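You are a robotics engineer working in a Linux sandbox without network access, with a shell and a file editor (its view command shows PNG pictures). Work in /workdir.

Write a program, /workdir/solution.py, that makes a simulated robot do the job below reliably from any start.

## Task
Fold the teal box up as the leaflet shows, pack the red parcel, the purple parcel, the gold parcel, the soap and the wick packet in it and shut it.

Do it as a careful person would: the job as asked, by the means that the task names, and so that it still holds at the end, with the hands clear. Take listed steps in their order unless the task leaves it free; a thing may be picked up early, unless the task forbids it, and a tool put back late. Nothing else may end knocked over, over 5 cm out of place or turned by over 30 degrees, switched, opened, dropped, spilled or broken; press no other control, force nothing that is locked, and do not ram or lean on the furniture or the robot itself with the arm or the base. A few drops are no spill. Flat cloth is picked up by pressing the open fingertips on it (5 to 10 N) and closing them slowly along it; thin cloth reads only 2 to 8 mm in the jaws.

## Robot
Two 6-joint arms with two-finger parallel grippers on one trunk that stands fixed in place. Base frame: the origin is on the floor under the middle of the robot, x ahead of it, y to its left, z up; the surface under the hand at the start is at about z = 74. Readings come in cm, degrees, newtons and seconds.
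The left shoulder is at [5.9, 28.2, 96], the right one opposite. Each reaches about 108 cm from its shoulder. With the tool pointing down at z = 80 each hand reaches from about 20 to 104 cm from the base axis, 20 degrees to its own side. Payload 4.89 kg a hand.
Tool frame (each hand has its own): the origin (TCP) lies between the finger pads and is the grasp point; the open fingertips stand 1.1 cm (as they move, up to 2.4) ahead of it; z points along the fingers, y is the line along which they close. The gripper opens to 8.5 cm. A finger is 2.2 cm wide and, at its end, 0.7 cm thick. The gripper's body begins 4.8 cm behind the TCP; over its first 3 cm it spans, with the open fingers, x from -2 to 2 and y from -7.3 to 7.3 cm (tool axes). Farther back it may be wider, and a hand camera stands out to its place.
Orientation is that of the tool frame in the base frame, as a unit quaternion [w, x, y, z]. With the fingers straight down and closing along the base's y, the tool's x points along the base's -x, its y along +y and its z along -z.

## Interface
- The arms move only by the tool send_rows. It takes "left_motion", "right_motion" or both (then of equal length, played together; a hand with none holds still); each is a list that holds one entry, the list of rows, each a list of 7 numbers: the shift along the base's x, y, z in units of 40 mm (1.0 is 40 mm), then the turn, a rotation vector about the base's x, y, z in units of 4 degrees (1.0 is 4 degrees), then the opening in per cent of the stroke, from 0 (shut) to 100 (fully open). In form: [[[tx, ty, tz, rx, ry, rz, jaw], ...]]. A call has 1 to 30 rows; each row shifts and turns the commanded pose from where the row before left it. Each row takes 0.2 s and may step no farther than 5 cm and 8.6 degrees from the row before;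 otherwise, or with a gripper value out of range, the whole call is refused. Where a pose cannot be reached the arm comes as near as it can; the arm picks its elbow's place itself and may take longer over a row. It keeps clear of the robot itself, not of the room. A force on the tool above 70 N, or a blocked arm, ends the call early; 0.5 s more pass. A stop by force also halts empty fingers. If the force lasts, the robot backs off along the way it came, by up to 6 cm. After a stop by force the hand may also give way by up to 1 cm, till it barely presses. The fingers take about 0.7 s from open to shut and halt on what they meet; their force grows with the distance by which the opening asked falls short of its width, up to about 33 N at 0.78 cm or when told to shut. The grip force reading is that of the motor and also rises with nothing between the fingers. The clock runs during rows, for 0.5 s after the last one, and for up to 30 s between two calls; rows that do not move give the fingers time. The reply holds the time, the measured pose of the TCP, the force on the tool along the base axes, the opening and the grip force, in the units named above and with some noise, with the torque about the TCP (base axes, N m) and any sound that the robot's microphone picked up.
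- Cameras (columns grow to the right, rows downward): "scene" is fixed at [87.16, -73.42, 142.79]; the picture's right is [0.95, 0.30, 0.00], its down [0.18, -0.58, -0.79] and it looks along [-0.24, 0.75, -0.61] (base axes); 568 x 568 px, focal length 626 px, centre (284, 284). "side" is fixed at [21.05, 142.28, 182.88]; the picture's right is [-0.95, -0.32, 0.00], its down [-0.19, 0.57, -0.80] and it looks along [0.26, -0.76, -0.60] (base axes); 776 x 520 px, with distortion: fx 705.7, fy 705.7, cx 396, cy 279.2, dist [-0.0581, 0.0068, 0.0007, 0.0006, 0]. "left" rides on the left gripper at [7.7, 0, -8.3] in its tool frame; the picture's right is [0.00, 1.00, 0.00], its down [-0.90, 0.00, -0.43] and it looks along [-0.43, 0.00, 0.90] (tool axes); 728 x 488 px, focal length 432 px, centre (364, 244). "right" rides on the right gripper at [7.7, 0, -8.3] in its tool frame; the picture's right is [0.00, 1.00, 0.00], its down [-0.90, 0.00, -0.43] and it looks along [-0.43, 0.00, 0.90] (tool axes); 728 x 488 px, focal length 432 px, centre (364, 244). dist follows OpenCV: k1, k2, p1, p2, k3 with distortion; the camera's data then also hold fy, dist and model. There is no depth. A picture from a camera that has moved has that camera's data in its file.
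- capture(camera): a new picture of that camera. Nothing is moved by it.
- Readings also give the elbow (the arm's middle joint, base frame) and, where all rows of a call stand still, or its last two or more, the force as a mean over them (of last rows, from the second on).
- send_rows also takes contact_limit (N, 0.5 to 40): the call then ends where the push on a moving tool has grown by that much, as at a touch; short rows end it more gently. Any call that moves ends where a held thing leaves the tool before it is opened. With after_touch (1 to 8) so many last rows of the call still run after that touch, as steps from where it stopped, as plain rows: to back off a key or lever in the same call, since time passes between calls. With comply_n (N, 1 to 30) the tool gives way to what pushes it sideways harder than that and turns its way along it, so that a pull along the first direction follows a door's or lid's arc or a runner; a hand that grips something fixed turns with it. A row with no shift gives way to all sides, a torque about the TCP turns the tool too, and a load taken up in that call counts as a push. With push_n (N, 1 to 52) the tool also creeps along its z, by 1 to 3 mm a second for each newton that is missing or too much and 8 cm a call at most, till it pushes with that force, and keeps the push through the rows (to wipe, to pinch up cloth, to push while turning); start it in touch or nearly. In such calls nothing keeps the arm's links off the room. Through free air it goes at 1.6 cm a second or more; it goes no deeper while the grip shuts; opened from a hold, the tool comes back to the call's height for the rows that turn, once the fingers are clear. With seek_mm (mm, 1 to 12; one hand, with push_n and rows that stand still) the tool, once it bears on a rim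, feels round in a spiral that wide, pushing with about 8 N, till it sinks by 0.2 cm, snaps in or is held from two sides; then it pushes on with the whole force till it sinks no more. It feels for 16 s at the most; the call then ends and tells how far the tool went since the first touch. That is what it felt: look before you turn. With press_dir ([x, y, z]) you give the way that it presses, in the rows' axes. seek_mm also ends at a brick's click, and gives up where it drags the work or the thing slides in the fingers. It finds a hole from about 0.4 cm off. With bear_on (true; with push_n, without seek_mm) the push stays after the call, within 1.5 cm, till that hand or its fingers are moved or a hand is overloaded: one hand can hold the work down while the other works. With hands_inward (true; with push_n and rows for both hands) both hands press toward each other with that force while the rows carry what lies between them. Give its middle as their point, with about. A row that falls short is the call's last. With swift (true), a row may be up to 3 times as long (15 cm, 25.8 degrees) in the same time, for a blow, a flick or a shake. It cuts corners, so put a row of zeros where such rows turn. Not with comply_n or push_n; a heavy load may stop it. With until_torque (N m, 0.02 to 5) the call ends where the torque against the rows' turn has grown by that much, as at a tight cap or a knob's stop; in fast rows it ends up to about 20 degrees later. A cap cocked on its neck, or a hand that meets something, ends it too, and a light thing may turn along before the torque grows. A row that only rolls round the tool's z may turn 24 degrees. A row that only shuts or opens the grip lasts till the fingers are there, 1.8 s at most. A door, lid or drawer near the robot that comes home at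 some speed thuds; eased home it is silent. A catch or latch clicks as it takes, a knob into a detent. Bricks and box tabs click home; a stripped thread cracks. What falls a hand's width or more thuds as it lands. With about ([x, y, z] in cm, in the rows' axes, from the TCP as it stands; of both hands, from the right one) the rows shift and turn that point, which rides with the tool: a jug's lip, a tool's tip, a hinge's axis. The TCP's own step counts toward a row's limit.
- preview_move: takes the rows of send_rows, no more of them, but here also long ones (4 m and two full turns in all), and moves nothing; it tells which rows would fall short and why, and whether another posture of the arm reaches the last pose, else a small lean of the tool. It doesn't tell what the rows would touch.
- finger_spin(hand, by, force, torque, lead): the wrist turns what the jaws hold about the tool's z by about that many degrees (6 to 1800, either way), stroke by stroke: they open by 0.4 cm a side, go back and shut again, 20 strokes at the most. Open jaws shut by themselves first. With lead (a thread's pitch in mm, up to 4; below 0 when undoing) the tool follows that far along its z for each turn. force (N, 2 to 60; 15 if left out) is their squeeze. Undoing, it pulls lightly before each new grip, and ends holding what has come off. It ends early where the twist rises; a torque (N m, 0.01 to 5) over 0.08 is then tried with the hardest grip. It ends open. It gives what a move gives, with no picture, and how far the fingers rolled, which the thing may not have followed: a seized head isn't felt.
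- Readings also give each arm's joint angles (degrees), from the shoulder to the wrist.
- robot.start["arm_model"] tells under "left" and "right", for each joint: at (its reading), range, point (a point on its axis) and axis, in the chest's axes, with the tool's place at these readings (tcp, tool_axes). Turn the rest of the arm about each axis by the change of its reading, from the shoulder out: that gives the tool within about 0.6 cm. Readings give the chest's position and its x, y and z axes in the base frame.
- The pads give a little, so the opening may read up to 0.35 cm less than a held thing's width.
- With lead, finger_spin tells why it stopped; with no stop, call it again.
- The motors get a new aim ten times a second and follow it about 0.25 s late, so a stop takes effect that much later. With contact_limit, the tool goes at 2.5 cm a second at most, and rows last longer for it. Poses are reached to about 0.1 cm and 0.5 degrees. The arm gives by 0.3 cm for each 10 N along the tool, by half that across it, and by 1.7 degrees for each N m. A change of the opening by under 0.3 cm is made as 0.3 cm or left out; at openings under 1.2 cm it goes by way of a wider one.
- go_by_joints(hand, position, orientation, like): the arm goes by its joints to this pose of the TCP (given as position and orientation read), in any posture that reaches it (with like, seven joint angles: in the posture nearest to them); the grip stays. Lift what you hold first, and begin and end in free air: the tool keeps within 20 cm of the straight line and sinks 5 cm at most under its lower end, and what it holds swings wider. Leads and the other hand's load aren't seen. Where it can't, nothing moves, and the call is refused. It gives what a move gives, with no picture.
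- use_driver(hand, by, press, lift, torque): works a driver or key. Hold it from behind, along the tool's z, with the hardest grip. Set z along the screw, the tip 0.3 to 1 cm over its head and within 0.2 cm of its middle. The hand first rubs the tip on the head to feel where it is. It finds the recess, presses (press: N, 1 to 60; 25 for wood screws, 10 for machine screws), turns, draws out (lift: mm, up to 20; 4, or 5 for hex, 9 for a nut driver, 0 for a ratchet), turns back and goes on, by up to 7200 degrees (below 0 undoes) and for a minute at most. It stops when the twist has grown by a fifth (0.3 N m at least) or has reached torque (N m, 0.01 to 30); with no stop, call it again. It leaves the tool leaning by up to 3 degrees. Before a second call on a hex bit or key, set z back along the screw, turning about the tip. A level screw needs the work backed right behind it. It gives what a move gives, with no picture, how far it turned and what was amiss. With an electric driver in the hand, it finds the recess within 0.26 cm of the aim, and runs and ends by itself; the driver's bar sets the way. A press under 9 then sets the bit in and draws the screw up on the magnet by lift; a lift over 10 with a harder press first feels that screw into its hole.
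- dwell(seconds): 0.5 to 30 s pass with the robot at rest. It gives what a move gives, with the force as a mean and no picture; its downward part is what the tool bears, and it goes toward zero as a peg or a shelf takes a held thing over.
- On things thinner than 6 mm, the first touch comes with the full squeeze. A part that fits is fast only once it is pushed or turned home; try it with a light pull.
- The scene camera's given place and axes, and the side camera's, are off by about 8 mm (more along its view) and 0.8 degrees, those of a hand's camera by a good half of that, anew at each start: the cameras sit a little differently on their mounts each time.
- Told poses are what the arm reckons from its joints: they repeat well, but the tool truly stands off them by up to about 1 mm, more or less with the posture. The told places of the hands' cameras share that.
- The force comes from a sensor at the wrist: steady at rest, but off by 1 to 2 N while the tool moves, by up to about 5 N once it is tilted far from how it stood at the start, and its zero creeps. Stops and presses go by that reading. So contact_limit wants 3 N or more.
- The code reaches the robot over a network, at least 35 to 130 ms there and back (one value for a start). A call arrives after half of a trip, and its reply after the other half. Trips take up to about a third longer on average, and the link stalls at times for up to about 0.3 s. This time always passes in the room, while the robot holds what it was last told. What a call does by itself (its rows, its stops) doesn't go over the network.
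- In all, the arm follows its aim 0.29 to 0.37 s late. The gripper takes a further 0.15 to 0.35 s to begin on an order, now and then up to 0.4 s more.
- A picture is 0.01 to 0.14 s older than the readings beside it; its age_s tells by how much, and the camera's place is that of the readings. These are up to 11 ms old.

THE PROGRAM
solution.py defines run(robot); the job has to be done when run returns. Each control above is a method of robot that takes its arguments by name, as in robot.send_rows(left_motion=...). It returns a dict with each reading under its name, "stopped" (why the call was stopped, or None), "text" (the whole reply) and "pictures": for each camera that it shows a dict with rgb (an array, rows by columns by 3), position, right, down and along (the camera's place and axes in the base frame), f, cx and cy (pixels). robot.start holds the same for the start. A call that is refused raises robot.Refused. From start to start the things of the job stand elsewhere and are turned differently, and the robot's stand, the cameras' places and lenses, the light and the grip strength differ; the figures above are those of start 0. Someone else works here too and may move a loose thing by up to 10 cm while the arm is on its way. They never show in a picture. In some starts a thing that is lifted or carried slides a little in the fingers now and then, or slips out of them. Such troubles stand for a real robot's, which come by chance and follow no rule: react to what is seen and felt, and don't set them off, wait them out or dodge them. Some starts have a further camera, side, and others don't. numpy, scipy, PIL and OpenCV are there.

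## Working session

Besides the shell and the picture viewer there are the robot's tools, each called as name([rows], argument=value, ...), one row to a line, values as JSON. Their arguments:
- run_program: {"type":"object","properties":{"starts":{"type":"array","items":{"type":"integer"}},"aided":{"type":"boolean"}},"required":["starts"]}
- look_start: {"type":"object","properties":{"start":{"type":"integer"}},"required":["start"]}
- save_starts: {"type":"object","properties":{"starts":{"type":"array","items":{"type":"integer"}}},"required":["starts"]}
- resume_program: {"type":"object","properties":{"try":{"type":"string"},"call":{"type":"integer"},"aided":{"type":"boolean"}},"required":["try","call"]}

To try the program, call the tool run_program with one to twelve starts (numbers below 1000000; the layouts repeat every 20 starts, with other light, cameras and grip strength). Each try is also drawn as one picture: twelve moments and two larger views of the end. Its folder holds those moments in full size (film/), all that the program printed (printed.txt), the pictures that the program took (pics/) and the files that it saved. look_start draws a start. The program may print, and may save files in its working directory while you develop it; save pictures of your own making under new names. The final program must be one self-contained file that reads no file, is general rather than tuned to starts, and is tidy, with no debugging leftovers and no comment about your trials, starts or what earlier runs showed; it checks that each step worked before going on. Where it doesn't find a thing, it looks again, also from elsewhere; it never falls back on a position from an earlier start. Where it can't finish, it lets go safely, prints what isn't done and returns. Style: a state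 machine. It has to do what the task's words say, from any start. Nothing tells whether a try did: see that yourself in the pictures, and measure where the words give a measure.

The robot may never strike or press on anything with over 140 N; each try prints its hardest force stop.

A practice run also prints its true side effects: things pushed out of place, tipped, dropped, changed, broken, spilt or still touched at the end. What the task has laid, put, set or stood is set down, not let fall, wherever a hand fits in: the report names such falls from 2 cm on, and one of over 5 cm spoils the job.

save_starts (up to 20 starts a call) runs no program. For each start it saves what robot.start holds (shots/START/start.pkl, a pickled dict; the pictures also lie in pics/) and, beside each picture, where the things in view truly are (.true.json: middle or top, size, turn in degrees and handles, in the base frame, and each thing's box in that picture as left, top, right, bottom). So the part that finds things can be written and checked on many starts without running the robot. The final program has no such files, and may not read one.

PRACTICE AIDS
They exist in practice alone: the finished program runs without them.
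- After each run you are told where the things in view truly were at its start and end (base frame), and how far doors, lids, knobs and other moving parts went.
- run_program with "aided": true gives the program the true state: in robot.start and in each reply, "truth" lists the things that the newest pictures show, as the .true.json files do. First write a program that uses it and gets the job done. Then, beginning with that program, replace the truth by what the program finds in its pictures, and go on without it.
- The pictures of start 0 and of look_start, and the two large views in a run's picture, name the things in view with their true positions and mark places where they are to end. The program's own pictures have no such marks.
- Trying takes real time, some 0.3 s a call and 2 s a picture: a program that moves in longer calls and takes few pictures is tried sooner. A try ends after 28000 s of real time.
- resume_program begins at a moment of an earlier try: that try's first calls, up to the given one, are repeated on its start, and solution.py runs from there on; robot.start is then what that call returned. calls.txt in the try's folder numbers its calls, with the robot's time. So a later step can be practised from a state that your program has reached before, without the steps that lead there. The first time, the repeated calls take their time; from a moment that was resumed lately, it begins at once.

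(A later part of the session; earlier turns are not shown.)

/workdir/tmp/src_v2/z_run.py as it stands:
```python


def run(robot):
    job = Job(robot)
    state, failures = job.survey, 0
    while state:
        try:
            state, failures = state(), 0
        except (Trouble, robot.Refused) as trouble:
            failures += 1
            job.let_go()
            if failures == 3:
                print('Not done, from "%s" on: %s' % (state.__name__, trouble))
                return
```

View /workdir/tmp/s.png

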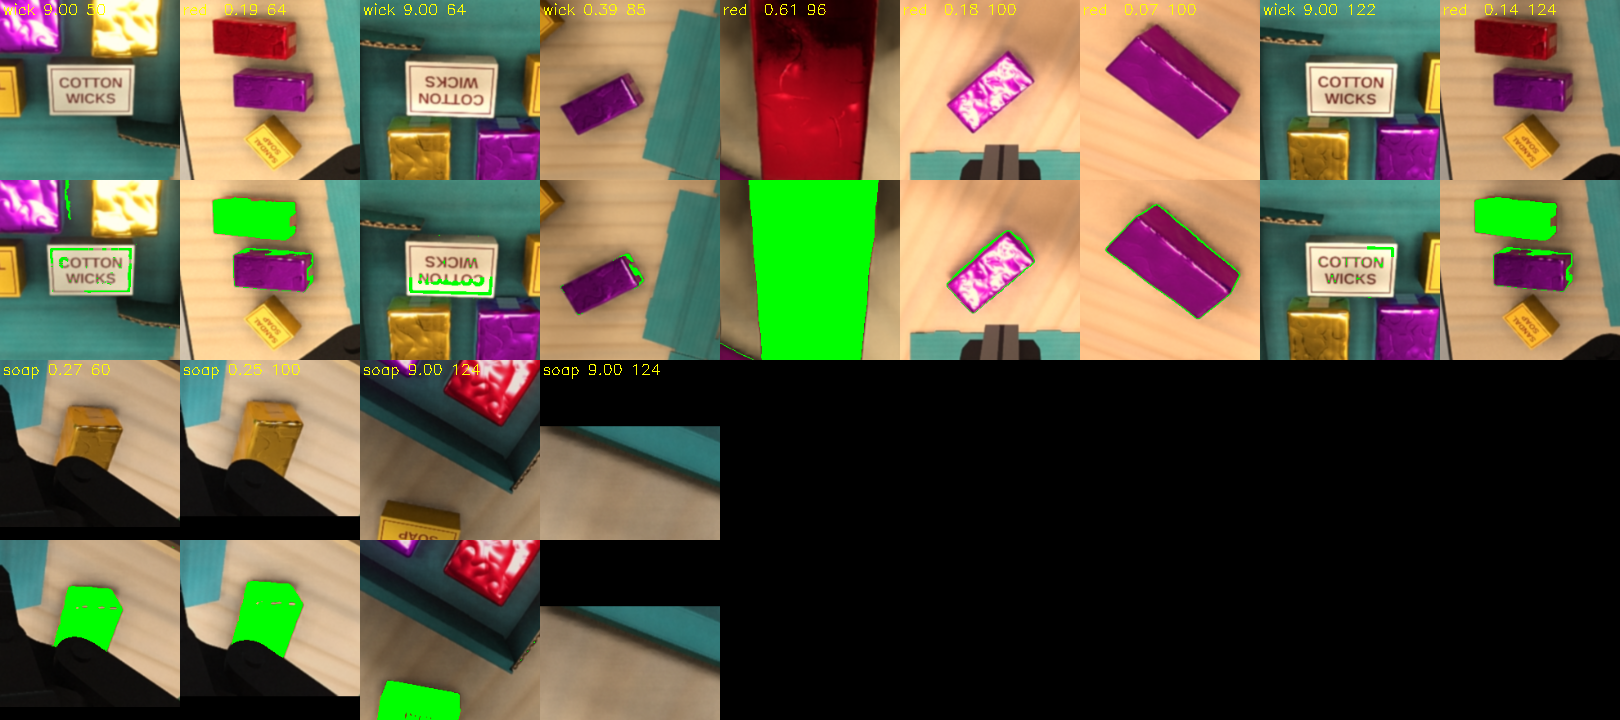

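```bash
cd /workdir; cat src/d_items.py; cat tmp/x1.py; cat tmp/reg.py
```

```text
# -------------------------------------------------------------------- the items

def is_red(rgb):
    red, green, blue = cv2.split(rgb)
    return (red - green > 0.25 * red + 12) & (np.abs(blue - green - 3) < 0.33 * (red - green))


def is_purple(rgb):
    red, green, blue = cv2.split(rgb)
    return (red - green > 0.12 * red + 8) & (blue - green > 0.6 * (red - green))


def is_yellow(rgb):
    warm, paleness, wood = warm_tones(rgb)
    return warm & (paleness < 0.58 * wood)


def is_label(rgb):
    """Thin red strokes, faint on a white ground or strong on a shaded one, that are no part of a red patch."""
    ground = cv2.morphologyEx(rgb, cv2.MORPH_CLOSE, np.ones((11, 11), np.uint8)) + 1
    red, green, blue = cv2.split(1 - rgb / ground)
    paleness = ground.min(axis=2) / ground.max(axis=2)
    reddish = (red > 0.3 * green) & (green - red > 0.025) & (np.abs(blue - green) < 0.03 + 0.2 * green)
    faint = reddish & (green > 0.08) & (paleness > 0.82) & (ground[..., 1] > 70)
    strong = is_red(rgb) & (green > 0.25) & (paleness > 0.55)
    patches = cv2.dilate(opened(is_red(rgb), 11), np.ones((61, 61), np.uint8)) > 0
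    return (faint | strong) & ~patches


class Item:
    """A thing to pack.

    `grip` is the opening that holds it without crushing it.  `shown` is the block that its colour
    fills: length, width, and depth from its top.
    """

    def __init__(self, name, size, colour, slot, grip, by_ends=False, shown=None):
        self.name, self.size, self.colour, self.shown = name, size, colour, shown or size
        self.slot, self.grip, self.by_ends = vec(*slot, CARD), grip, by_ends
        self.place, self.yaw, self.laid = None, 0, False

    def sightings(self, picture, level=0):
        """Blobs of the item's colour as (misfit, place, yaw), if it stands that far above the table."""
        top, (camera, _) = TABLE + level + self.size[2], picture.pose()
        bearings = np.array([cos_sin(angle) for angle in range(0, 360, 10)])
        rounding = 0.4
        corners = np.array([(x, y) for x in (-1, 1) for y in (-1, 1)]) * (vec(*self.shown[:2]) / 2 - rounding)
        shrink = (camera[2] - top) / (camera[2] - top + self.shown[2])

        def misses(pose, extent):
            x, y, yaw, swell = pose
            upper = (x, y) + corners @ rot(Z, yaw)[:2, :2].T
            lower = camera[:2] + (upper - camera[:2]) * shrink
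            return (np.vstack([upper, lower]) @ bearings.T).max(axis=0) + rounding + swell - extent

        gap = int(0.8 * picture.focal / (camera[2] - top)) | 1
        mask = cv2.morphologyEx(np.uint8(self.colour(picture.rgb)), cv2.MORPH_CLOSE,
                                cv2.getStructuringElement(cv2.MORPH_ELLIPSE, (gap, gap)))
        found = []
        for contour in cv2.findContours(mask, cv2.RETR_EXTERNAL, cv2.CHAIN_APPROX_SIMPLE)[0]:
            hull = np.float32(picture.on_level(cv2.convexHull(contour)[:, 0], top)[:, :2])
            middle, sides, angle = cv2.minAreaRect(hull)
            if picture.shows(contour, 2).all() and 0.35 < sides[0] * sides[1] / (self.shown[0] * self.shown[1]) < 2.5:
                extent = (hull @ bearings.T).max(axis=0)
                best = min((least_squares(misses, vec(*middle, angle + turn, 0), args=(extent,), loss='soft_l1',
                                          f_scale=0.1) for turn in (0, 90)), key=lambda fit: fit.cost)
                x, y, yaw, swell = best.x
                found.append((np.abs(best.fun).mean() + 0.3 * max(0, abs(swell) - 0.2), vec(x, y, TABLE + level), yaw))
        return found

    def footprint(self):
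        return Frame(self.place, self.yaw).to_base(
            np.array([(-1, -1, 0), (1, -1, 0), (1, 1, 0), (-1, 1, 0)]) * self.size / 2)


def packing_list():
    parcel, packet = (9.8, 4.8, 3.4), (6.5, 4.0, 3.0)
    return [Item('red parcel', parcel, is_red, (7, -2.15), 4.6),
            Item('purple parcel', parcel, is_purple, (0, -2.15), 4.6),
            Item('gold parcel', parcel, is_yellow, (-7, -2.15), 4.6),
            Item('soap', packet, is_yellow, (4.5, 5.85), 6.2, by_ends=True),
            Item('wick packet', packet, is_label, (-4.5, 5.85), 6.2, by_ends=True, shown=(6.15, 3.65, 0))]

def is_label(rgb):
    ground = cv2.morphologyEx(rgb, cv2.MORPH_CLOSE, np.ones((11, 11), np.uint8)) + 1
    red, green, blue = cv2.split(1 - rgb / ground)
    warm, _, wood = warm_tones(rgb)
    cast = np.median(rgb[warm] / rgb[warm][:, 1:2], axis=0) / (1.11, 1, 0.79) if warm.sum() > 2000 else 1
    even = ground / cast
    paleness = even.min(axis=2) / even.max(axis=2)
    reddish = (red > 0.3 * green) & (green - red > 0.025) & (np.abs(blue - green) < 0.03 + 0.2 * green)
    faint = reddish & (green > 0.08) & (paleness > 0.78) & (ground[..., 1] > 70)
    strong = is_red(np.float32(rgb / cast)) & (green > 0.25) & (paleness > 0.55)
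    patches = cv2.dilate(opened(is_red(rgb), 11), np.ones((61, 61), np.uint8)) > 0
    return (faint | strong) & ~patches
"""reg.py ITEMS [gr gb bright]: item sightings on stored cases, under a further colour cast"""
import sys; sys.path.insert(0,'/workdir/tmp')
from ov import *
from multiprocessing import Pool
import os
import vlib
if os.environ.get('X'): exec(open(os.environ['X']).read(), vars(vlib))
cases=[c for c in pickle.load(open('tmp/cases.pkl','rb')) if str(c[2]) in sys.argv[1]]
G=np.array([float(sys.argv[2]),1,float(sys.argv[3])])*float(sys.argv[4]) if sys.argv[2:] else np.ones(3)
def one(c):
    fs,mounts,k,level,place,kind=c; it=packing_list()[k]; good,bad=[],[]
    for f in fs:
        d=load(f); d['rgb']=np.clip(d['rgb']*G,0,255); p=Picture(d,mounts[f[:-4].split('_')[-1]])
        for m,pl,y in it.sightings(p,level):
            e=np.linalg.norm((pl-place)[:2])
            if e<(1.0 if kind=='slot' else 2): good.append(m)
            elif kind=='survey' or e<14: bad.append(m)
    return min(good,default=9),min(bad,default=9)
with Pool(os.cpu_count()) as P: R=P.map(one,cases)
for k in sorted(set(c[2] for c in cases)):
    out=packing_list()[k].name[:4]
    for kind in ('survey','far','near','slot'):
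        r=np.array([x for x,c in zip(R,cases) if c[2]==k and c[5]==kind]); lim=0.2 if kind=='survey' else 0.3
        out+=f' | {kind} n{len(r)} miss{np.sum(r[:,0]>lim)} p90 {np.percentile(r[:,0],90):.2f} wrong{np.sum((r[:,1]<r[:,0])&(r[:,1]<0.45))} bad{r[:,1].min():.2f}'
    print(out)
if os.environ.get('V'):
    for x,c in zip(R,cases):
        if x[0]>(0.2 if c[5]=='survey' else 0.25) or x[1]<0.3: print(c[2],c[5],c[0][0][5:],np.round(x,2))
if os.environ.get('S'):
    tiles=[]
    for x,c in zip(R,cases):
        fs,mounts,k,level,place,kind=c; it=packing_list()[k]
        if (x[1]<0.47 and kind=='survey') or (x[0]>0.3 and kind!='survey'):
            for f in fs:
                d=load(f); d['rgb']=np.clip(d['rgb']*G,0,255); p=Picture(d,mounts[f[:-4].split('_')[-1]])
                spots=[(m,pl) for m,pl,y in it.sightings(p,level) if m<0.47 and np.linalg.norm((pl-place)[:2])>2] if kind=='survey' else [(x[0],place)]
                for m,pl in spots:
                    u,v=np.int32(p.project(pl+Z*3)); im=np.uint8(p.rgb); mk=im.copy(); mk[it.colour(p.rgb)]=(0,255,0)
                    t=np.vstack([np.pad(i,((110,110),(110,110),(0,0)))[max(0,v):max(0,v)+220,max(0,u):max(0,u)+220] for i in (im,mk)])
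                    t=cv2.resize(t,(180,360)); cv2.putText(t,f'{it.name[:4]} {m:.2f} {f.split("/")[1][9:]}',(2,14),0,0.5,(255,255,0),1); tiles.append(t); print(f,it.name,round(m,2),pl)
    if tiles: cv2.imwrite('tmp/s.png',np.hstack(tiles[:9])[...,::-1])
```

```bash
cd /workdir; cat src/h_job.py; cat src/z_run.py; wc -l src/*.py
```

```text
# ---------------------------------------------------------------------- the job

LEFT_PRESS, RIGHT_PRESS, LID_PRESS = down(0, 35, -90), down(90, 15, 90), down(0, 35, 90)
SEATING, TUCKING = down(0, 20, -90), down(0, 35, 0)

# Where a hand's camera looks from: a first place and turn, and a second in case that fails.
FRONT_VIEW = RIGHT, [(0, -19, 28, down(90)), (-6, -24, 44, down(70))]
SIDE_VIEW = RIGHT, [(-29, -8, 28, TUCKING), (-26, -22, 34, down(35, 30, 35))]
BACK_VIEW = LEFT, [(0, 23, 28, down(-90)), (-6, 30, 44, down(-70))]
LID_VIEW = LEFT, [(0, 42, 30, down(-90)), (-6, 46, 46, down(-70))]
WALL_TOP = vec(0, -9.9, 5.3)
WALLS = 'far side', 'near side', 'front', 'back'


def mirrored(*lines):
    return [((sign * u0, v0), (sign * u1, v1)) for (u0, v0), (u1, v1) in lines for sign in (1, -1)]


# What each half of the job needs: poses within reach, lines free for the fingers (some only
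# once the items are packed), and spots over the table.
FRONT_STAGE = {
    'reach': [(RIGHT, (19, -3.5, 4), down()), (RIGHT, (17.5, -13, 4), down()),
              (LEFT, (0, 1, 0), LEFT_PRESS), (LEFT, (-3.5, -9, 6), SEATING)],
    'room': [*mirrored(((18.8, -6), (18.8, -1)), ((17, -12), (17, -14))), ((0, -22.2), (5, -22.2))],
    'late room': [],
    'support': [(0, 1), (-3.5, -10)]}
BACK_STAGE = {
    'reach': [(LEFT, (17.5, 13, 4), down()), (LEFT, (17.7, 26, 4), down()), (LEFT, (0, 40, 4), down(-90)),
              (LEFT, (-7, -2, 6), down()), (LEFT, (10.5, -1, 14), STRADDLING),
              (RIGHT, (0, 24, 0), LID_PRESS), (RIGHT, (7, -2, 6), down()), (RIGHT, (4.5, 6, 6), down()),
              (RIGHT, (-17, -3, 14), TUCKING)],
    'room': [*mirrored(((17, 12), (17, 14)), ((13.5, -10), (13.5, 10)), ((0, -12.5), (12, -12.5))),
             ((-2.5, 40.2), (2.5, 40.2))],
    'late room': mirrored(((18.2, 22), (18.2, 28))),
    'support': [(0, 24), (-7, -4), (-7, 6)]}


class Job(Hands):
    """The states of the job: each does one step, checks it, and names the next."""

    def __init__(self, robot):
        super().__init__(robot)
        self.waiting, self.room, self.seen, self.shaken = list(self.items), None, None, False

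    # Looking

    def look(self, view, *folds, earlier=()):
        """Find the box anew and measure those folds."""
        hand, cameras = view
        known, pictures = dict(self.box.values), list(earlier)
        for *camera, turn in cameras:
            with contextlib.suppress(OutOfReach):
                self.fly({hand: raised(self.view(hand, vec(*camera), turn), self.box.surface())})
            self.seen = self.picture(hand)
            pictures.append(self.seen)
            for moved, doubted in ((False, folds), (True, folds), (False, WALLS + folds)):
                self.box.values = dict(known)
                if moved:
                    self.box.search(pictures, 14, 36)
                for name in doubted:
                    self.box.scan(pictures, name)
                if self.box.fit(pictures, folds) > 0.6:
                    self.arms.frame = self.box.frame()
                    self.check_holds()
                    return [self.box.values[name] for name in folds]
        self.box.values = known
        raise Trouble('the box does not look as it should')

    def spot_item(self, item, pictures, misfit, level=0, within=math.inf):
        """Take the item's place from its best sighting, if that is good enough."""
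        sightings = [sighting for picture in pictures for sighting in item.sightings(picture, level)
                     if item.place is None or np.linalg.norm(sighting[1] - item.place) < within]
        best = min(sightings, key=lambda sighting: sighting[0], default=None)
        if best is None or best[0] > misfit:
            return False
        _, item.place, item.yaw = best
        return True

    def look_round(self, items, pictures):
        """Look over the table, from one place after another, till all these items are found."""
        missing = [item for item in items if not self.spot_item(item, pictures, 0.2)]
        for u, v, yaw in ((6, 24, 0), (-18, 40, 0), (6, 46, 20), (-18, 14, -20)):
            if missing:
                self.fly({LEFT: self.view(LEFT, vec(u, v + 14, 42), down(-yaw)),
                          RIGHT: self.view(RIGHT, vec(u, -v + 4, 42), down(yaw))})
                pictures += [self.picture(hand) for hand in HANDS]
                missing = [item for item in missing if not self.spot_item(item, pictures[-2:], 0.2)]
        for item in missing:
            if not self.spot_item(item, pictures, 0.45):
                raise Trouble('the %s is not to be seen' % item.name)

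    def take_hold(self, hand, spot, turn, stages):
        """Hold the box down at that spot, after sliding it to where the coming stages have reach and room."""
        if self.holds(hand, spot):
            return
        if self.shaken:
            self.look_round(self.waiting, [])
            self.shaken = False
        looking = {LEFT: FRONT_VIEW, RIGHT: BACK_VIEW}[hand]
        self.park(hand)
        self.look(looking)
        for least_gain in (0.3, 1.0, 1.0):
            shift = self.room.best_shift(self.box, self.waiting, stages, least_gain)
            if np.linalg.norm(shift) < 1.2:
                break
            self.drag(hand, vec(0, 5, CARD), {LEFT: LEFT_PRESS, RIGHT: RIGHT_PRESS}[hand],
                      self.arms.frame.axes.T @ shift, 10)
            self.box.values.update(x=self.box.values['x'] + shift[0], y=self.box.values['y'] + shift[1])
            self.arms.frame = self.box.frame()
            self.look(looking)
        self.hold(hand, spot, turn)

    def fold_ears(self, view, end, top, least):
        """Turn in both ears of one end, till they are seen to rest at the least angle."""
        for attempt in range(4):
            self.look(view)
            ears = {side: '%s %s ear' % (side, end) for side in SIDES}
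            angles = {side: self.box.ear_angle(self.seen, ear) for side, ear in ears.items()}
            if min(angles.values()) >= least:
                return
            for side, ear in ears.items():
                if angles[side] < least:
                    self.fold_ear(view[0], SIDES[side], {'front': -1, 'back': 1}[end], top + 3 * attempt)
                    self.box.values[ear] = 90
        raise Trouble('a %s ear does not stay in' % end)

    # States

    def survey(self):
        """Find the blank, the items and the free table, and learn from the blank how the cameras sit."""
        def pictures_from(left, right):
            self.fly({LEFT: self.view(LEFT, *left), RIGHT: self.view(RIGHT, *right)})
            return [self.picture(hand) for hand in HANDS]

        mounts = list(self.mounts.values())
        self.arms.frame = Frame((0, 0, TABLE), 0)
        pictures = pictures_from(*((vec(55, y, 50), down(0, 15, 180)) for y in (22, -22)))
        self.box = Box(68, 0)
        self.box.search(pictures, 36, 60)
        self.box.fit(pictures, (), mounts)
        self.arms.frame = self.box.frame()
        pictures += pictures_from((vec(-2, 48, 45), down(-90, 15, 90)), (vec(-2, -36, 45), down(90, 15, -90)))
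        pictures += pictures_from((vec(-16, 30, 30), down()), (vec(-16, -12, 30), down()))
        if self.box.fit(pictures, (), mounts) < 0.8:
            raise Trouble('the flat box is not to be seen')
        self.arms.frame = self.box.frame()
        self.look_round(self.items, pictures)
        self.room = Room(pictures, self.box, self.items)
        return self.fold_sides

    def hold_front_stage(self):
        self.take_hold(LEFT, vec(0, 1, CARD), LEFT_PRESS, (FRONT_STAGE, BACK_STAGE))

    def fold_sides(self):
        """Both sides must stand by themselves, or the front wall would miss their ears."""
        self.hold_front_stage()
        for _ in range(4):
            angles = dict(zip(SIDES, self.look(FRONT_VIEW, 'far side', 'near side')))
            low = [side for side in SIDES if angles[side] < 79]
            if not low:
                return self.fold_front_ears
            for side in low:
                self.fold_short(RIGHT, side + ' side', -3.5, down(), Y, 162 if angles[side] > 60 else 157, 11, 2.95, 0.9)
                self.box.values.update({side + ' side': 87, side + ' front ear': -17, side + ' back ear': -17})
        raise Trouble('a side does not stay up')

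    def fold_front_ears(self):
        self.hold_front_stage()
        self.fold_ears(FRONT_VIEW, 'front', 155, 77)
        return self.raise_front_wall

    def raise_front_wall(self):
        """Stand the front wall up against the ears, and bend the inner wall in over them."""
        arms = self.arms
        self.hold_front_stage()
        now, = self.look(FRONT_VIEW, 'front')
        if now > 70:
            return self.seat_front_wall
        self.raise_long(RIGHT, vec(2.5, FRONT_HINGE, 0), -Y, FRONT_LENGTH, now, down(90), 1.0)
        turn = down(90, 5, 90)
        upright = [at(vec(3, FRONT_HINGE - 10.2 * c - 1.2, 10.2 * s - 1), turn)
                   for c, s in map(cos_sin, (60, 70, 80, 90, 95))]
        arms.move(RIGHT, *upright, step=0.8, wait=0.4)
        arms.move(RIGHT, *(on_inner_wall(3, slope, np.interp(slope, [-10, 65], [3.1, 4.0]), turn)
                           for slope in (70, 60, 45, 30, 15, 0, -10)), step=0.5, wait=0.4)
        if arms.force(RIGHT)[2] < 5:
            raise Trouble('the front wall has not come up')
        return self.roll_inner_wall

    def roll_inner_wall(self):
        """The left hand takes the inner wall over and pushes it home, while the right one backs the front wall."""
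        arms = self.arms
        self.holding[LEFT] = None
        arms.travel({LEFT: [arms.aim(LEFT, vec(0, 1, 5)), at((-3.5, -1, 10), LEFT_PRESS),
                            on_inner_wall(-3.5, 0, 3.0, LEFT_PRESS, 2)]}, step=2)
        arms.move(LEFT, on_inner_wall(-3.5, -18, 3.0, LEFT_PRESS), step=0.5, wait=0.4)

        def backing(u, radius, gap):
            return on_panel('front', u, radius, {'front': 90}, down(90, 10, 90), gap)

        arms.travel({RIGHT: [arms.aim(RIGHT, vec(0, -0.5, 2.5)), backing(3, 8, 2), backing(-3.5, 3.3, 2)]}, step=1.5)
        arms.move(RIGHT, backing(-3.5, 3.3, 0), step=0.5, wait=0.4)
        arms.move(LEFT, *(on_inner_wall(-3.5, slope, radius, LEFT_PRESS) for slope, radius in
                          ((-30, 3.5), (-45, 3.9), (-55, 4.2), (-65, 4.3))), step=0.4, wait=0.4)
        arms.clicks = 0
        for v, z, give in ((3.0, 0.85, 0), (2.0, 1.15, 0.6), (1.0, 1.45, 1.0), (0.35, 1.45, 1.3)):
            arms.go({LEFT: [at((-3.5, FRONT_HINGE + v, z), LEFT_PRESS)], RIGHT: [backing(-3.5, 3.3, -give)]},
                    step=0.2, wait=0.4)
        arms.travel({LEFT: [on_inner_wall(-3.5, -90, 3.0, LEFT_PRESS, 3)], RIGHT: [backing(-3.5, 3.3, 3)]}, step=0.4)
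        return self.seat_front_wall

    def seat_front_wall(self):
        """If the wall stands by itself, press on its top till both tabs have clicked into the floor."""
        self.box.values.update(front=90, top=90, inner=90)
        if self.look(FRONT_VIEW, 'front')[0] < 70:
            raise Trouble('the front wall does not stand')
        self.fly({LEFT: at((-3.5, FRONT_HINGE + 1, 7), SEATING), RIGHT: at((-4, -26, 18), down(90))})
        self.arms.move(LEFT, at((-3.5, FRONT_HINGE + 1, 4.1), SEATING), step=0.3, wait=2)
        self.arms.travel({LEFT: [at((-3.5, FRONT_HINGE + 1, 8), SEATING)]}, step=2)
        if self.arms.clicks < 2:
            raise Trouble('the tabs have not clicked home')
        return self.fold_back_ears

    def hold_back_stage(self):
        self.take_hold(RIGHT, vec(0, -3, CARD), RIGHT_PRESS, (BACK_STAGE,))

    def fold_back_ears(self):
        self.hold_back_stage()
        self.fold_ears(BACK_VIEW, 'back', 165, 90)
        return self.raise_back_wall

    def swing_back_wall(self, wait):
        """Stand the back wall up by the lid, and ease it back to where it stays by itself."""
        self.box.values['lid'] = 0
        now, = self.look(LID_VIEW, 'back')
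        length = LID_LENGTH + PANELS['flap'].length * (self.box.values['flap'] < 45)
        self.raise_long(LEFT, PANELS['back'].point(0, 0), Y, length, now, down(-90), 1.5)
        path = [on_panel('lid', 0, length - inset, lid_folds(back, 12), down(-90, lean, -90))
                for back, inset, lean in ((50, 6.8, 25), (70, 8, 15), (85, 9, 10), (90, 9, 10))]
        self.arms.move(LEFT, *path, step=1.2, wait=wait)
        low = on_panel('lid', 0, length - 5.5, lid_folds(28, 5), down(-90, 25, -90), 1)
        self.arms.travel({LEFT: [*path[::-1], low, shifted(low, vec(0, 5, 4))]}, step=1.5)
        self.box.values['back'] = 36
        if self.look(LID_VIEW, 'back')[0] < 22:
            raise Trouble('the back wall has not come up')

    def raise_back_wall(self):
        self.hold_back_stage()
        self.swing_back_wall(1)
        return self.lay_lid_open

    def lay_lid_open(self):
        """The back wall sags till the lid is shut; laid flat, the lid is out of the way of the packing."""
        self.hold_back_stage()
        self.press(LEFT, vec(0, 25, CARD), down(0, 10, 90), 8, guard=12)
        self.arms.move(LEFT, self.arms.aim(LEFT), wait=5)
        self.box.values['back'] = 0
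        self.arms.travel({LEFT: [self.arms.aim(LEFT, Z * 12)]}, step=2)
        if self.look(LID_VIEW, 'back')[0] > 15:
            raise Trouble('the lid does not stay open')
        return self.pack

    def pack(self):
        """Put the next item in its slot.  After a mishap, the ones packed before it are looked at again."""
        item = self.waiting[0]
        hand = LEFT if self.arms.frame.from_base(item.place)[1] > 12 else RIGHT
        self.park(OTHER[hand])
        self.close_in(hand, item)
        if not self.in_slot(item):
            rest, self.waiting = self.waiting, [item, *(other for other in self.items if other is not item)]
            self.carry(hand, item)
            self.waiting = rest
        self.waiting.pop(0)
        return self.check_packing

    def check_packing(self):
        """See that the box still stands round what has been packed."""
        self.park(LEFT)
        self.look(FRONT_VIEW)
        astray = [item for item in self.items if item not in self.waiting and not self.in_slot(item)]
        if astray:
            self.waiting += astray
            raise Trouble('the box has moved during the packing')
        return self.pack if self.waiting else self.fold_lid_edges

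    def grip_turn(self, item):
        return down(wrap(item.yaw - self.arms.frame.yaw + 90 * item.by_ends, 180))

    def item_top(self, item):
        return self.arms.frame.from_base(item.place) + Z * item.size[2]

    def in_slot(self, item):
        off = np.linalg.norm((self.item_top(item) - item.slot)[:2])
        return item.laid and off < 0.8 and abs(self.grip_turn(item)[0, 0]) < 0.15

    def close_in(self, hand, item):
        """Bring the open fingers over the item, with a look at each stage, since it may have been moved."""
        distance = 16
        for _ in range(10):
            top, turn = self.item_top(item), self.grip_turn(item)
            self.fly({hand: self.hover(hand, top, turn, distance, item.grip + 2)})
            if not self.spot_item(item, [self.picture(hand)], 0.3, within=14):
                if distance > 16:
                    self.look_round([item], [])
                distance = 16 if distance != 16 else 30
            elif self.in_slot(item) or distance == 4 and np.linalg.norm(self.item_top(item) - top) < 1.0:
                return
            else:
                distance = 4 if distance <= 16 else 16
        raise Trouble('the %s is not found at rest' % item.name)

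    def carry(self, hand, item):
        """Take the item, set it down in its slot and see that it lies there."""
        arms, turn, origin = self.arms, self.grip_turn(item), self.arms.frame.from_base(item.place)
        gripping = at(self.item_top(item) - Z * GRIP_DEPTH, turn, Z * tip_length(item.grip), item.grip + 2)
        arms.travel({hand: [shifted(gripping, Z * 2.6)]})
        if arms.move(hand, gripping, contact_limit=4):
            raise Trouble('the fingers met something beside the %s' % item.name)
        item.laid = False
        arms.move(hand, (*gripping[:2], item.grip), wait=0.8)
        if not arms.grips(hand):
            raise Trouble('the fingers missed the %s' % item.name)
        placing = down(-90 if turn[1, 0] > 0 else 90)
        if not self.set_down(hand, item, item.slot, placing):
            self.set_down(hand, item, origin, turn)
            raise Trouble('something lies in the slot of the %s' % item.name)
        item.laid = True
        self.open_fingers(hand)
        self.fly({hand: self.hover(hand, item.slot, placing, 20, arms.openings[hand])})
        if not (self.spot_item(item, [self.picture(hand)], 0.3, CARD, within=5) and self.in_slot(item)):
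            raise Trouble('the %s does not lie in its slot' % item.name)

    def fold_lid_edges(self):
        """Fold wings and flap.  The near wing is left springy: its rub on the side wall keeps the lid shut."""
        self.park(LEFT)
        self.look(FRONT_VIEW)
        self.hold(RIGHT, vec(0, 24, CARD), LID_PRESS, guard=7)
        self.box.values.update(back=0, lid=0)
        creases = {'far wing': (26, down(), -Y, 172, 6, 101, 90), 'near wing': (26, down(), -Y, 90, 0.4, 41, 28),
                   'flap': (0, down(-90), X, 175, 8, 103, 96)}
        for _ in range(4):
            angles = dict(zip(creases, self.look(LID_VIEW, *creases)))
            low = [name for name in creases if angles[name] < creases[name][-1]]
            if not low:
                return self.bring_lid_up
            for name in low:
                spot, turn, along, top, wait, rest, _ = creases[name]
                self.fold_short(LEFT, name, spot, turn, along, top, wait, 2.6, 0.8)
                self.box.values[name] = rest
        raise Trouble('the flap or a wing does not keep its crease')

    def hold_front_wall(self):
        if not self.holds(RIGHT, WALL_TOP):
            self.look(FRONT_VIEW)
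            self.hold(RIGHT, WALL_TOP, down(90, 8, 90), 12)

    def bring_lid_up(self):
        self.park(LEFT)
        self.hold_front_wall()
        self.swing_back_wall(3)
        return self.swing_lid

    def swing_lid(self):
        """The left hand takes the lid by its far edge, past the upright."""
        self.hold_front_wall()
        turn = straddle_turn(28)
        behind = straddling(25, 0, 18, 13.2, turn, 1.5)
        self.fly({LEFT: shifted(behind, vec(0, 4, 4))})
        self.arms.move(LEFT, behind, *(straddling(back, lid, radius, 13.2, turn) for back, lid, radius in (
            (35, 0, 17), (50, 8, 16.5), (70, 12, 16), (85, 15, 14.5), (90, 20, 14), (90, 28, 14))), step=1.2)
        self.arms.move(LEFT, straddling(90, 28, 14, 11.98, turn), step=0.5, wait=5)
        self.box.values.update(back=90, lid=28)
        self.look(FRONT_VIEW)
        if abs(sum(self.look(SIDE_VIEW, 'back', 'lid', earlier=[self.seen])) - 118) > 10:
            raise Trouble('the lid has not come along')
        return self.tuck_wing

    def tuck_wing(self):
        """The right hand bends the springy wing in while the left one lowers the lid till the wing is inside."""
        arms = self.arms
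        clear_of_left_elbow = down(0, 35, np.clip(arms.frame.origin[1] - 2 * arms.frame.yaw - 4, 0, 35))

        def on_wing(lid, wing, push=0):
            return on_panel('near wing', 29.5, 3.0, lid_folds(90, lid, wing), clear_of_left_elbow, -push)

        def goes_freely(lid, push):
            arms.go({LEFT: [straddling(90, lid, 13.5, 11.98, straddle_turn(lid))], RIGHT: [on_wing(lid, 108, push)]},
                    step=0.5, wait=0.4)
            return arms.force(LEFT)[2] < 10

        arms.move(LEFT, straddling(90, 28, 14, 11.98, straddle_turn(28)), step=0.5)
        arms.travel({RIGHT: [shifted(on_wing(28, 10), vec(-3.5, 0, 1)), on_wing(28, 10)]}, step=3)
        free = arms.force(RIGHT)
        arms.move(RIGHT, *(on_wing(28, wing) for wing in (25, 40, 55, 70, 85, 95, 108)), step=0.5, wait=0.4)
        if (free - arms.force(RIGHT))[0] < 1.5:
            raise Trouble('the fingers missed the wing')
        if not any(all(goes_freely(lid, push) for lid in (36, 44, 51, 57)) for push in (0.4, 0.8, 1.1)):
            raise Trouble('the wing does not go in')
        arms.travel({RIGHT: [arms.aim(RIGHT, vec(-3, 0, 0)), at((-18, -20, 20), down())]}, step=2)
        arms.move(LEFT, straddling(90, 58, 13.5, 13, straddle_turn(57)), straddling(90, 60, 14, 12.5, SHUTTING),
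                  on_lid(5, 63), on_lid(0, 65), step=0.7)
        return self.press_lid

    def press_lid(self):
        if self.arms.move(LEFT, *(on_lid(0, lid) for lid in (70, 80, 85, 92)), step=0.5, wait=5, contact_limit=40):
            raise Trouble('something is in the way of the lid')
        self.arms.travel({LEFT: [on_lid(0, 90, 3)]}, step=0.5)
        return self.check_lid

    def check_lid(self):
        """The left hand rises high before it leaves, in case the lid comes up after it."""
        self.arms.travel({LEFT: [self.arms.aim(LEFT, Z * (31 - self.arms.position(LEFT)[2]))]}, step=2)
        self.box.values.update({'back': 90, 'lid': 90, 'near wing': 90})
        self.park(LEFT)
        self.look(FRONT_VIEW, 'lid', 'near wing')
        lid, wing = self.look(SIDE_VIEW, 'lid', 'near wing', earlier=[self.seen])
        if self.box.values['back'] + lid < 177 or wing < 80:
            raise Trouble('the lid does not stay shut')
        self.park(RIGHT)
        return None

    def return_to_lid(self):
        """A lid that is still low has its wing inside, and can be pressed again."""
        if self.box.values['lid'] < 50:
            raise Trouble('the lid has sprung open')
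        self.park(RIGHT)
        self.fly({LEFT: on_lid(0, 50)})
        return self.press_lid

    # After a trouble

    def let_go(self):
        """Set down whatever is held and draw both hands back; one that holds the box down goes last."""
        arms, self.shaken = self.arms, True
        for hand in sorted(HANDS, key=lambda hand: self.holding[hand] is not None):
            self.holding[hand] = None
            arms.settle(hand)
            with contextlib.suppress(Trouble, self.robot.Refused):
                if arms.grips(hand):
                    arms.move(hand, arms.aim(hand, -Z * arms.position(hand)[2]), contact_limit=4)
                    self.open_fingers(hand)
                back = arms.aim(hand, -3 * arms.aim(hand)[1][:, 2])
                arms.travel({hand: [back, shifted(back, Z * 6)]}, step=1.5)
            arms.settle(hand)

    def way_back_in(self, state):
        """The state that takes stock after a trouble in the given one."""
        groups = {self.raise_front_wall: (self.roll_inner_wall, self.seat_front_wall),
                  self.check_packing: (self.pack,),
                  self.bring_lid_up: (self.swing_lid, self.tuck_wing),
                  self.check_lid: (self.press_lid,),
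                  self.return_to_lid: (self.check_lid,)}
        return next((entry for entry, group in groups.items() if state in group), state)


def run(robot):
    job = Job(robot)
    state, failures = job.survey, collections.Counter()
    while state:
        try:
            state = state()
        except (Trouble, robot.Refused) as trouble:
            job.let_go()
            step = state, *job.waiting[:1]
            failures[step] += 1
            if failures[step] == TRIES:
                print('Not done: the steps from "%s" on, since %s.' % (state.__name__.replace('_', ' '), trouble))
                return
            state = job.way_back_in(state)
  241 src/a_base.py
   65 src/b_blank.py
  230 src/c_vision.py
   84 src/d_items.py
   58 src/e_room.py
   69 src/f_paths.py
  202 src/g_hands.py
  455 src/h_job.py
   16 src/z_run.py
 1420 total
```

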